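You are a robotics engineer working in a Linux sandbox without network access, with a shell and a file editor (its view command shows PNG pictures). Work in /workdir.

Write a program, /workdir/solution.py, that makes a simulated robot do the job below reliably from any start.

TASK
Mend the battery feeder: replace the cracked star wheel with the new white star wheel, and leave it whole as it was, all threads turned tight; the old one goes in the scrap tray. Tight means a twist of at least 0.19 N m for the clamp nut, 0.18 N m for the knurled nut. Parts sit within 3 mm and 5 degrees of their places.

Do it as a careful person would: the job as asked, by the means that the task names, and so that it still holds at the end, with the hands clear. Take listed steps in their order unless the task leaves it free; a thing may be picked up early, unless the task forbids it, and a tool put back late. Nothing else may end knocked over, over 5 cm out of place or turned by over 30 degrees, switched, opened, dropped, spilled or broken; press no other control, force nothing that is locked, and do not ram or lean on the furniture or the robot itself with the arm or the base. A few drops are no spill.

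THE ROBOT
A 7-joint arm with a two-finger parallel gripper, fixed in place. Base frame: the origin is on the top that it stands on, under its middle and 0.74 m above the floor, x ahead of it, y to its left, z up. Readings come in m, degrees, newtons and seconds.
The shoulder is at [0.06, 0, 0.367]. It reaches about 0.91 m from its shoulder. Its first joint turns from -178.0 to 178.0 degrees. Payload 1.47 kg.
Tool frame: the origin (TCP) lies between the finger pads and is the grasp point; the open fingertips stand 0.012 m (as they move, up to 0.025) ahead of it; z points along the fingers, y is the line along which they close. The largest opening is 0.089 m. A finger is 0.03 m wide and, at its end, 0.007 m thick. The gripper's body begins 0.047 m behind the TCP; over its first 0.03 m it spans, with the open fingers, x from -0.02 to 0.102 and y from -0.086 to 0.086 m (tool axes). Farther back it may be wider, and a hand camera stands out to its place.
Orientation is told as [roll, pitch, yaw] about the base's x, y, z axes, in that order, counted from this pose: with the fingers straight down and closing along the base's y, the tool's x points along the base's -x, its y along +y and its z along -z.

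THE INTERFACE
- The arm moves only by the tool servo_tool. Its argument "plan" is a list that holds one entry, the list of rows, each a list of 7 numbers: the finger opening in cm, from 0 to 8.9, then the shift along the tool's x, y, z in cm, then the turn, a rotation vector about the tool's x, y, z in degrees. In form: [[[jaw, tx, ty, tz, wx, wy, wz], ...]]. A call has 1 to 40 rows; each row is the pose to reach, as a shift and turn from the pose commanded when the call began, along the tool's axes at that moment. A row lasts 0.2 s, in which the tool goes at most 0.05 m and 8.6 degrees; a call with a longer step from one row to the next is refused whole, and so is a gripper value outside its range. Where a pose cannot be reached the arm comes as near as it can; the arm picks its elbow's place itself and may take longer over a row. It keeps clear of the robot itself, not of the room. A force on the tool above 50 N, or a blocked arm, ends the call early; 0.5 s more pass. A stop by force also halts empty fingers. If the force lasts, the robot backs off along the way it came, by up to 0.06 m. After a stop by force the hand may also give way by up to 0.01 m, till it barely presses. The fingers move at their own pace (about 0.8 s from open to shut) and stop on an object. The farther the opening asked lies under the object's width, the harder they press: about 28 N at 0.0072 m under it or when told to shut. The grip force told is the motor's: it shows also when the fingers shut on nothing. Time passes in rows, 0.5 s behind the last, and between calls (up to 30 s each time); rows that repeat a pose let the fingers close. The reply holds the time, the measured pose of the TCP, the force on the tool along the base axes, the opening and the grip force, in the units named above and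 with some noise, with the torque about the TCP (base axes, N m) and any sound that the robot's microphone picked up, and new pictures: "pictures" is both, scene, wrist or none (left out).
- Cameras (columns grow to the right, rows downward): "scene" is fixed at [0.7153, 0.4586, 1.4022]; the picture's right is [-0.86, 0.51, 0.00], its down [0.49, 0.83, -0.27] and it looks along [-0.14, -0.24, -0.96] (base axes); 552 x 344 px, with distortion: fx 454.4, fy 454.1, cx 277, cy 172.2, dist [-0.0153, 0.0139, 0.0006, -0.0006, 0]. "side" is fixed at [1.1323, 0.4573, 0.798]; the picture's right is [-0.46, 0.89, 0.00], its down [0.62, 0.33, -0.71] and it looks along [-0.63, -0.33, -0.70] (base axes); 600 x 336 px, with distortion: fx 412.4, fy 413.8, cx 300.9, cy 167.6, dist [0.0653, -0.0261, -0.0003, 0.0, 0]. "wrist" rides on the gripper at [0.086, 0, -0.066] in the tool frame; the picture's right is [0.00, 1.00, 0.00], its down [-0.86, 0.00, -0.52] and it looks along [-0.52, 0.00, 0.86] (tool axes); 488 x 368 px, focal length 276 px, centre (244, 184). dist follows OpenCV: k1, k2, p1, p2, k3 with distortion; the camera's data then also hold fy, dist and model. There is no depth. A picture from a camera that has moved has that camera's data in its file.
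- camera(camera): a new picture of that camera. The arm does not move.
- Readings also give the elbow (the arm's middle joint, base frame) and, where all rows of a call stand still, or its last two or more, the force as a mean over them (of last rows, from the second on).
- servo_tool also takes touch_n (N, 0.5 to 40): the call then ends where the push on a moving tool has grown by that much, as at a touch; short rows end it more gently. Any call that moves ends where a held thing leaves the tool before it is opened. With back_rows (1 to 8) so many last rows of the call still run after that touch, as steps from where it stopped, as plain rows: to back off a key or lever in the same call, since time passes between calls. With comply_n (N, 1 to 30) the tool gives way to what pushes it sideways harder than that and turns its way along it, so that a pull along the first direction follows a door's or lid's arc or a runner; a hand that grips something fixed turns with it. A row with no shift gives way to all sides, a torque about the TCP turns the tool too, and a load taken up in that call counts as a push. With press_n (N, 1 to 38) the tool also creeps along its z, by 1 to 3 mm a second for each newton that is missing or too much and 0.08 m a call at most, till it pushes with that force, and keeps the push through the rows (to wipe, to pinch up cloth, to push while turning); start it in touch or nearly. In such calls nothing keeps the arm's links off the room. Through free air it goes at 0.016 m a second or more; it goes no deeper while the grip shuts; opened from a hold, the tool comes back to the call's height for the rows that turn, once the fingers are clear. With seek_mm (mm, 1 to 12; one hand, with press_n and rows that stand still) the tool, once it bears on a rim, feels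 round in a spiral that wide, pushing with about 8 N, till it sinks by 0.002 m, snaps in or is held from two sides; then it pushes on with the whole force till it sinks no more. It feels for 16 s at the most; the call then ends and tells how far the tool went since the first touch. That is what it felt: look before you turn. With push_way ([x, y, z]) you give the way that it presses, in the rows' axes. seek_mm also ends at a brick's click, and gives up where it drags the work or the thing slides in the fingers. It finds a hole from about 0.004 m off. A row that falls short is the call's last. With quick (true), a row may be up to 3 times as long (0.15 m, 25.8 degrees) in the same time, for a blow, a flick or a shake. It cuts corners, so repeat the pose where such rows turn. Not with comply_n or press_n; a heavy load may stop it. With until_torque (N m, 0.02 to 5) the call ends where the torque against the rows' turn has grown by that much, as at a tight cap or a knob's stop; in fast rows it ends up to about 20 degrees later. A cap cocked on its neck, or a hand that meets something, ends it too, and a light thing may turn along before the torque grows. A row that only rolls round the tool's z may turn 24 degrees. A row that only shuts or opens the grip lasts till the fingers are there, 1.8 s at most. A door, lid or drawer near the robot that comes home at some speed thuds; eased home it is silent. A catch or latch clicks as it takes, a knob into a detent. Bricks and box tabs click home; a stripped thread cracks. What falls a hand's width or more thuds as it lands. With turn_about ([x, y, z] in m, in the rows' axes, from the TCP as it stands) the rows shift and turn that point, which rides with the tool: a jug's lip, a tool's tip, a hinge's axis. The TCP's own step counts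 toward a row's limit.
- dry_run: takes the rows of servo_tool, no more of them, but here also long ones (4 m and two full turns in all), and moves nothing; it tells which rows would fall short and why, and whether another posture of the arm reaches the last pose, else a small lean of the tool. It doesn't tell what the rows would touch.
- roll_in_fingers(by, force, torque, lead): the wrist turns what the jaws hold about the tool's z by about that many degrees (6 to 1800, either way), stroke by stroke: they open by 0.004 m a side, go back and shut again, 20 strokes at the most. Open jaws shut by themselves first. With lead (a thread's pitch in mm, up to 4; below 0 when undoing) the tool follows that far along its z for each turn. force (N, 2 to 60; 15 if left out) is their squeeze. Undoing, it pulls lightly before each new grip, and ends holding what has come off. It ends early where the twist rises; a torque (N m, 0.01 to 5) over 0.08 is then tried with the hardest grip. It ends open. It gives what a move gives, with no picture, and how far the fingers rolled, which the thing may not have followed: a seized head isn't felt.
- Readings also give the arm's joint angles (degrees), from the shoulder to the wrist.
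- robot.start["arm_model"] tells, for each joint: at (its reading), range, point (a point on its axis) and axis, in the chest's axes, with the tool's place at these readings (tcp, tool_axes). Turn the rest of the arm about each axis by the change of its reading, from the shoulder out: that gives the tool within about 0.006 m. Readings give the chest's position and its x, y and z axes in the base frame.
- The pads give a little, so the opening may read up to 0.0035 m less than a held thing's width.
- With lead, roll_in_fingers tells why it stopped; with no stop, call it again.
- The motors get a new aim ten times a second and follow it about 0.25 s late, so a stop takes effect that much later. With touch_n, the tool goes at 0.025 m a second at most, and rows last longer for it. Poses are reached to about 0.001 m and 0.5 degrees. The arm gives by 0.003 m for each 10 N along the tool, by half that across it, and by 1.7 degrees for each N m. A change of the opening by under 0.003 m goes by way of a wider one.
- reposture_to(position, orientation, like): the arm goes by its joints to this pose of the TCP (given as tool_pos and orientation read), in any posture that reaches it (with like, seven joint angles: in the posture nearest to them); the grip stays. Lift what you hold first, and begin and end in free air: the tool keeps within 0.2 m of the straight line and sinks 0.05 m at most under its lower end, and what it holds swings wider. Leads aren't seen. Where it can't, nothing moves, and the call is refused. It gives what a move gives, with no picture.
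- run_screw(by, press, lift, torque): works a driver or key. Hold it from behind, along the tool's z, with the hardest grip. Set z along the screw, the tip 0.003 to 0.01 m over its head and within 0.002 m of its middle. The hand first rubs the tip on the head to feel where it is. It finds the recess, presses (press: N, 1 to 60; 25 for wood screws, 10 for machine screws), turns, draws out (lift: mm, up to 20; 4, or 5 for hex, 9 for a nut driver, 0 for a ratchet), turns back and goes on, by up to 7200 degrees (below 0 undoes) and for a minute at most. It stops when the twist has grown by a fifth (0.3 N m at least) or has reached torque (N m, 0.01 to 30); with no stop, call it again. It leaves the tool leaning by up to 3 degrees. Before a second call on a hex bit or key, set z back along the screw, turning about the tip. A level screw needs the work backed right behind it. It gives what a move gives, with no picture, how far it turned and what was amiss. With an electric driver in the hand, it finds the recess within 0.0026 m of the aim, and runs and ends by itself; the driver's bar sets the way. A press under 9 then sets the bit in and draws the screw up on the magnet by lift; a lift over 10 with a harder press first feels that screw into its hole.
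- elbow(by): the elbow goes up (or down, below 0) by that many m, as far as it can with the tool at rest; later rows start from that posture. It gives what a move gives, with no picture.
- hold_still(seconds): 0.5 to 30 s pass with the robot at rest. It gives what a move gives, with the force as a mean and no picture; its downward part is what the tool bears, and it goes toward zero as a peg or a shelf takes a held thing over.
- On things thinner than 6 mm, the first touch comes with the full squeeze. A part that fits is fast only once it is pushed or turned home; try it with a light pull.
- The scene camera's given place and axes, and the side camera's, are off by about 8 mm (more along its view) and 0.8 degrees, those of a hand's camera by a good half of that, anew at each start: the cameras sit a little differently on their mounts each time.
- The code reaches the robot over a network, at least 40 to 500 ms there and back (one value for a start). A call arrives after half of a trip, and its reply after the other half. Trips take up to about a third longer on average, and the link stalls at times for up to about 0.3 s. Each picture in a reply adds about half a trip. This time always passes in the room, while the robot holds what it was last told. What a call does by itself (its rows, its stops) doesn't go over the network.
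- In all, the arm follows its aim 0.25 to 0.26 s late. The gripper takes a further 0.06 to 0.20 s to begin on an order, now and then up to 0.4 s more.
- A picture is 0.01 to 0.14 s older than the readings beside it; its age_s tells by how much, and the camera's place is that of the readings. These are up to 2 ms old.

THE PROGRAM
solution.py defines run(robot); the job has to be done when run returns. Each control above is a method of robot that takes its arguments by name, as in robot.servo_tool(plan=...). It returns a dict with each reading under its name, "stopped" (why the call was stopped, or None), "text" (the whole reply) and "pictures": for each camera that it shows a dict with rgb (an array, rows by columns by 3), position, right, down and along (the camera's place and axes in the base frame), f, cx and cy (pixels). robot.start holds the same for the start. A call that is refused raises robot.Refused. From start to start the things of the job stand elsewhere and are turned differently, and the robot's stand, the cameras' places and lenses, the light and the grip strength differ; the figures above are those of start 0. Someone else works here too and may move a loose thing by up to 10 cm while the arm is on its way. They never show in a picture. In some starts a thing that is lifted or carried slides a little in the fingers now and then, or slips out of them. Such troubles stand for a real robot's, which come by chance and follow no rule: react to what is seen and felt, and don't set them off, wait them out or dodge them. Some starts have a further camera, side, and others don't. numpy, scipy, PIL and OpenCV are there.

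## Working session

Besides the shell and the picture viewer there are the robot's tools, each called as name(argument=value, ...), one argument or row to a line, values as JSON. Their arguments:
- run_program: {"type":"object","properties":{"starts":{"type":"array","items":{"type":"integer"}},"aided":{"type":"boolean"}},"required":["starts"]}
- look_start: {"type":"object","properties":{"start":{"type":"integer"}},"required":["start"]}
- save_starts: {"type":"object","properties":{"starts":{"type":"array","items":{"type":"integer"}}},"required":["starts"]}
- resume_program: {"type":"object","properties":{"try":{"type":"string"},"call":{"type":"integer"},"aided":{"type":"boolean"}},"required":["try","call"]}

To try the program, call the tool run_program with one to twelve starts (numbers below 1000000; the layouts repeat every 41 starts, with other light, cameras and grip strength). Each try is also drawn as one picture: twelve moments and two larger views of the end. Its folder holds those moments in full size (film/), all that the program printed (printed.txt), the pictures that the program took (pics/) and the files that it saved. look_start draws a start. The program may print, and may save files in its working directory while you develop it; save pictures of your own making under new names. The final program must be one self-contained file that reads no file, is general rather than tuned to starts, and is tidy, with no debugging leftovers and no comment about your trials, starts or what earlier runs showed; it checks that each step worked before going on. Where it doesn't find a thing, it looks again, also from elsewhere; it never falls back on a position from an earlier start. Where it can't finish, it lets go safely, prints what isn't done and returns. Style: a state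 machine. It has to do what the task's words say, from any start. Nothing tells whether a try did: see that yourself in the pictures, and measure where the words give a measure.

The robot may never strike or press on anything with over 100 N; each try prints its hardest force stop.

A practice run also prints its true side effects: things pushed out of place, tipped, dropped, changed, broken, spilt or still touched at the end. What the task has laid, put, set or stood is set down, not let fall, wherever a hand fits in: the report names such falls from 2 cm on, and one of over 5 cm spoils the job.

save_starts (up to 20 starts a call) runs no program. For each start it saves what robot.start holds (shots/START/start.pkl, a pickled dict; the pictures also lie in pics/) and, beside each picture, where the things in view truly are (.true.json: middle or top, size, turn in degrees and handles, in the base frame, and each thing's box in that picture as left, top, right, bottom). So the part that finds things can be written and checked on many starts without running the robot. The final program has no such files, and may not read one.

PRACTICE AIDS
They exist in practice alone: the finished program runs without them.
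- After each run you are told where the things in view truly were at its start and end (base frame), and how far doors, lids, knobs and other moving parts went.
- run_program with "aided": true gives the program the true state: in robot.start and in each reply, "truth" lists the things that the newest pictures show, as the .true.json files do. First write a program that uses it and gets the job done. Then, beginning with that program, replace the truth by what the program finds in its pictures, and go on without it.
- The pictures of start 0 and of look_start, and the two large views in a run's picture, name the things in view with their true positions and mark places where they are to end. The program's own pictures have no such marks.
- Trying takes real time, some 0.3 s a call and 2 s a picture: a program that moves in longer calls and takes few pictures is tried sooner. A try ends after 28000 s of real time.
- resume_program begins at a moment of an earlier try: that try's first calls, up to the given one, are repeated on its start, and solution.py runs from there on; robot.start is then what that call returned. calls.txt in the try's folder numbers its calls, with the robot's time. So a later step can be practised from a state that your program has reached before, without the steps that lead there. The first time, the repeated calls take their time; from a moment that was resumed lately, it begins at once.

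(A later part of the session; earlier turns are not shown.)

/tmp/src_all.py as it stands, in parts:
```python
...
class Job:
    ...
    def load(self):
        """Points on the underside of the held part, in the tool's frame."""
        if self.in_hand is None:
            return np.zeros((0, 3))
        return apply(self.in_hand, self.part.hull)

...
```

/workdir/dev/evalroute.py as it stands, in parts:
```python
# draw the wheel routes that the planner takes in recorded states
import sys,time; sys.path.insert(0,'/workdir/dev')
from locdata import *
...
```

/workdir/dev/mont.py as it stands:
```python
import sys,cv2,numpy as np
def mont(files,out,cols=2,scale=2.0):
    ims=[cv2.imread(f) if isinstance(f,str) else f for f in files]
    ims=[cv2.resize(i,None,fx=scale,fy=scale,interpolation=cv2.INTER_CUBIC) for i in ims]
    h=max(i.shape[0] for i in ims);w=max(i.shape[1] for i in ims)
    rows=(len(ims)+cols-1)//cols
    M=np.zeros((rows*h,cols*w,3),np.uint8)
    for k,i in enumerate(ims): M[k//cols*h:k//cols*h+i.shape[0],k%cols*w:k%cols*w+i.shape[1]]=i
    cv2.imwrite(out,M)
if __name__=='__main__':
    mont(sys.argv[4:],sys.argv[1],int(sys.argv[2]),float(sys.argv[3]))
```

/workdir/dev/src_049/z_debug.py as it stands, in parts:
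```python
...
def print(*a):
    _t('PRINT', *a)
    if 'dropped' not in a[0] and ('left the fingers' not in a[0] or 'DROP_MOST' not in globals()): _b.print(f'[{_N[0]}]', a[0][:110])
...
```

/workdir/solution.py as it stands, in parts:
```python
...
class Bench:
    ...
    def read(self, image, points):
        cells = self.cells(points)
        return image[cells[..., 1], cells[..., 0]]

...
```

```bash
cd /workdir; cmp solution.py runs/049_start2128/solution.py && echo same; python3 - <<'EOF'
import sys,glob,cv2
sys.path.insert(0,'/workdir/dev')
from mont import mont
ims=[]
for r in sorted(glob.glob('runs/049_*')):
    f=sorted(glob.glob(r+'/film/*'))
    im=cv2.imread(r+'/film.png'); h,w=im.shape[:2]; im=im[600:,:640].copy()
    last=cv2.imread(f[-1]); 
    if not ims: print(f)
    last=cv2.resize(last,(552,344)); cv2.putText(last,r[-4:],(5,45),0,0.8,(0,255,0),2); ims.append(last)
mont(ims,'v/m.png',3,1.0)
# wrist picture taken right after the clamp nut was tightened / before the bar is back on
import json
for r in sorted(glob.glob('runs/049_*')): print(r[-4:],open(r+'/printed.txt').read().count('Trouble'),end='; ')
EOF
grep -nE "#" solution.py | grep -v "# ------" | cut -c1-170; awk 'length>120' solution.py | wc -l
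```

```text
same
['runs/049_start2091/film/00_0s.png', 'runs/049_start2091/film/01_40s.png', 'runs/049_start2091/film/02_87s.png', 'runs/049_start2091/film/03_128s.png', 'runs/049_start2091/film/04_195s.png', 'runs/049_start2091/film/05_275s.png', 'runs/049_start2091/film/06_382s.png', 'runs/049_start2091/film/07_529s.png', 'runs/049_start2091/film/08_728s.png', 'runs/049_start2091/film/09_856s.png', 'runs/049_start2091/film/10_1002s.png', 'runs/049_start2091/film/11_1160s.png']
2091 1; 2095 0; 2098 0; 2099 0; 2103 0; 2106 0; 2109 2; 2112 2; 2115 1; 2119 1; 2123 1; 2128 1; 220:        self.tilts = (8,) if shape is BAR_SHAPE else (0, 12, -12, 22, -22, 32, 42)    # of the hand that grips it
260:BAR_BERTH = BAR_SHAPE + [Solid(box(30, 76), 0, 9.5)]    # with room for the fingers
300:LINKS = np.array([[0.0525, 0, 0.293], [-0.0775, 0, 0.3425], [-0.076, 0, 0.2468]])    # upper arm to TCP
302:CAMERA = np.array([0.086, 0.0, -0.066])                                              # in the tool's frame
304:                    for x, y in ring(radius, count=16)]) * MM                          # from the wrist joint
306:PLATE = Solid(box(282, 362), 65, 105, (0, 39))    # the robot's mounting plate, which overhangs the table
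413:SCORE = itemgetter(1)            # of a pair, such as a pose and its support
414:REACHES = (4, 3, 2, 1.5, 1.5)    # pixels within which an edge is sought, pass by pass
819:    BACK, WALL = 0.3, 0.42    # no part goes behind the first line, and no part of the hand behind the second
820:    OVERHANG = 0.025    # a wheel may come this much nearer to the table's edge than to a thing
843:        self.snags = []    # poses of the tool that the arm has failed to reach
1222:    STROKE = 150        # the last joint swings this far either way while turning a nut
1223:    TIGHT = (0.29, 0.26, 0.23)    # N m, aimed at grip by grip; all have a margin over what is asked
1224:    TILTS = range(-30, 46, 15)    # of the tool, for turning a toppled part
1225:    MOST_ATTEMPTS = 16    # grips and troubles with any one part
0
```

View /workdir/v/m.png

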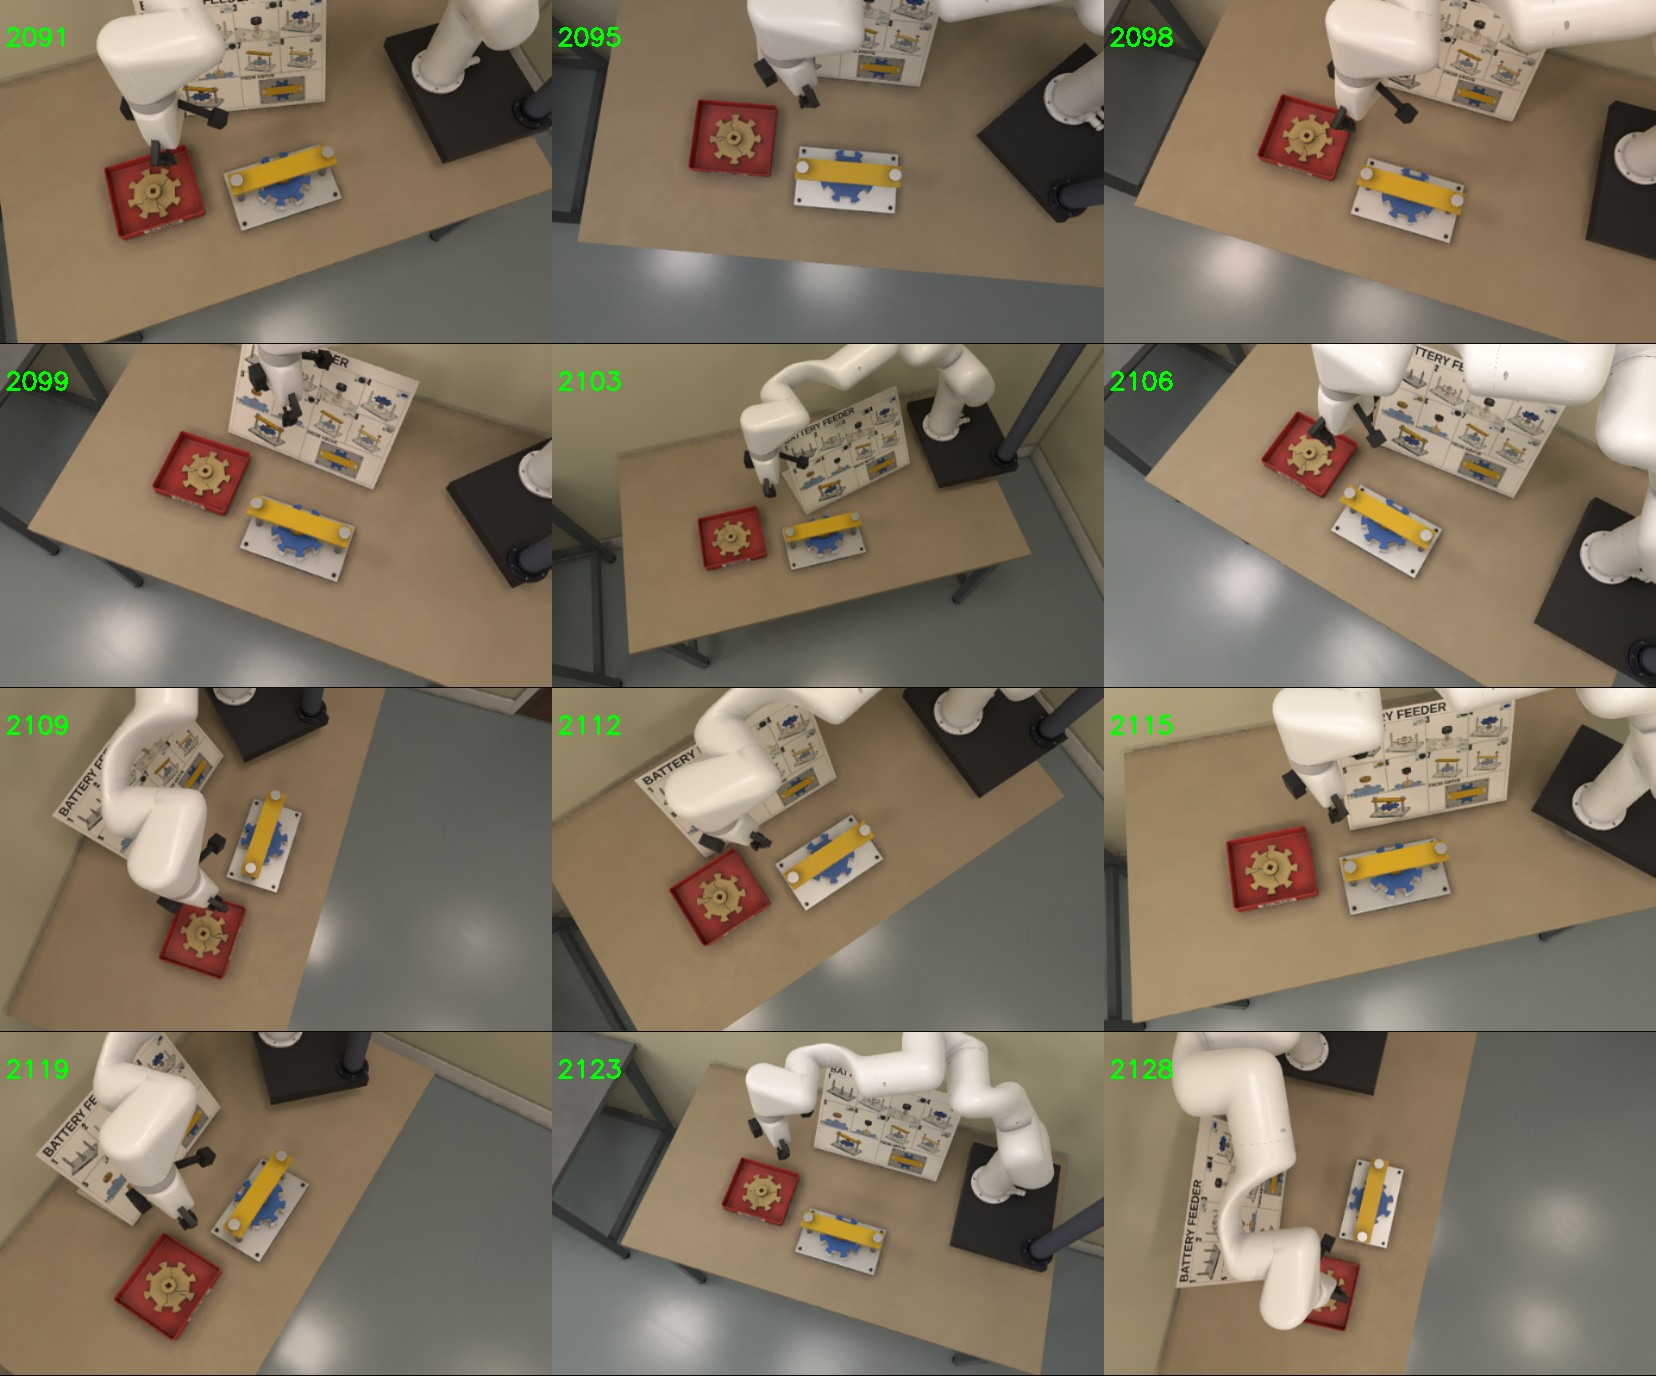

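```bash
cd /workdir; python3 - <<'EOF'
import sys,glob,cv2,json,numpy as np
sys.path.insert(0,'/workdir/dev')
from mont import mont
F={2098:(.55,.23),2091:(.5,.13),2095:(.261,.516),2099:(.191,.587),2103:(.55,.28),2106:(.55,.18),2109:(.191,.445),2112:(.55,.13),2115:(.446,-.332),2119:(.226,.481),2123:(.45,.28),2128:(.45,.28)}
ims=[]
for n,c in F.items():
    # last wrist picture taken from close above the shaft's side in which the bar is not yet back: find by yellow share over the shaft
    best=None
    for f in sorted(glob.glob(f'runs/049_start{n}/pics/*_wrist.json'))[30:]:
        d=json.load(open(f)); p=np.array([*c,0.108])-d['position']; z=p@d['along']
        if not 0.1<z<0.2: continue
        u,v=d['cx']+d['f']*(p@d['right'])/z,d['cy']+d['f']*(p@d['down'])/z
        if not(70<u<418 and 70<v<298): continue
        im=cv2.imread(f[:-4]+'png'); px=im[int(v)-5:int(v)+5,int(u)-5:int(u)+5].mean((0,1))
        if px.max()<95: best=(f,cv2.resize(im[int(v)-70:int(v)+70,int(u)-70:int(u)+70],(260,260)))
    cv2.putText(best[1],f"{n} {best[0].split('/')[-1][:3]}",(4,20),0,0.6,(0,255,0),2); ims.append(best[1])
mont(ims,'v/m2.png',6,1.0)
EOF
```

```text
(no output)
```

View /workdir/v/m2.png

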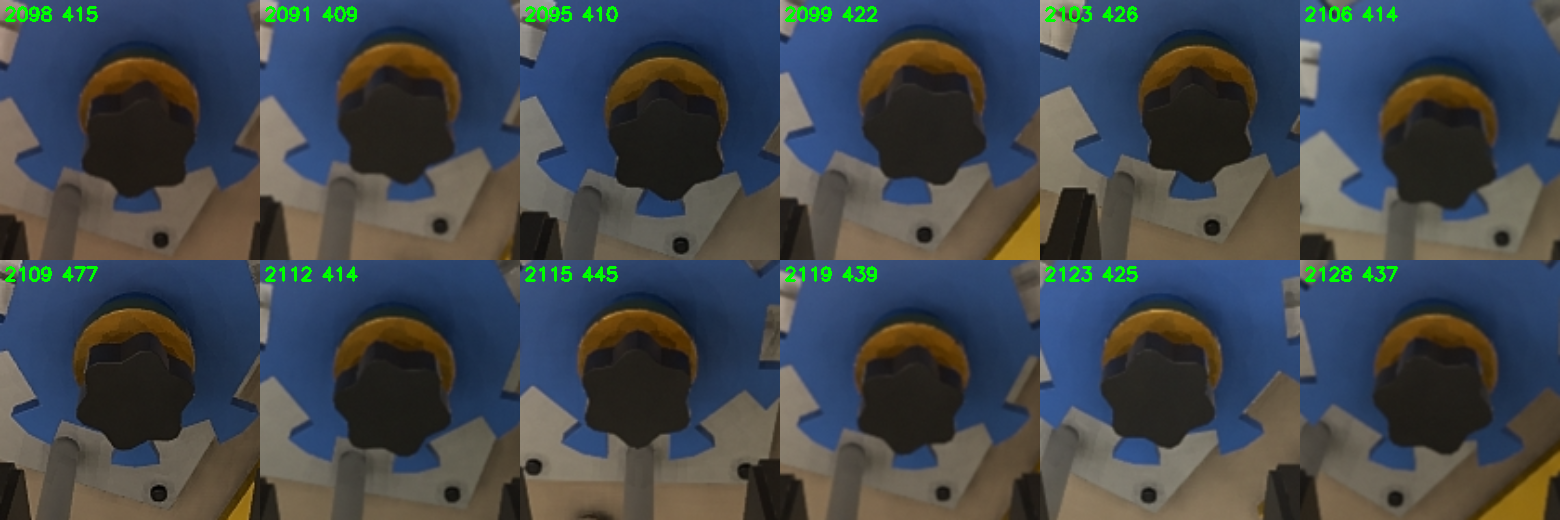

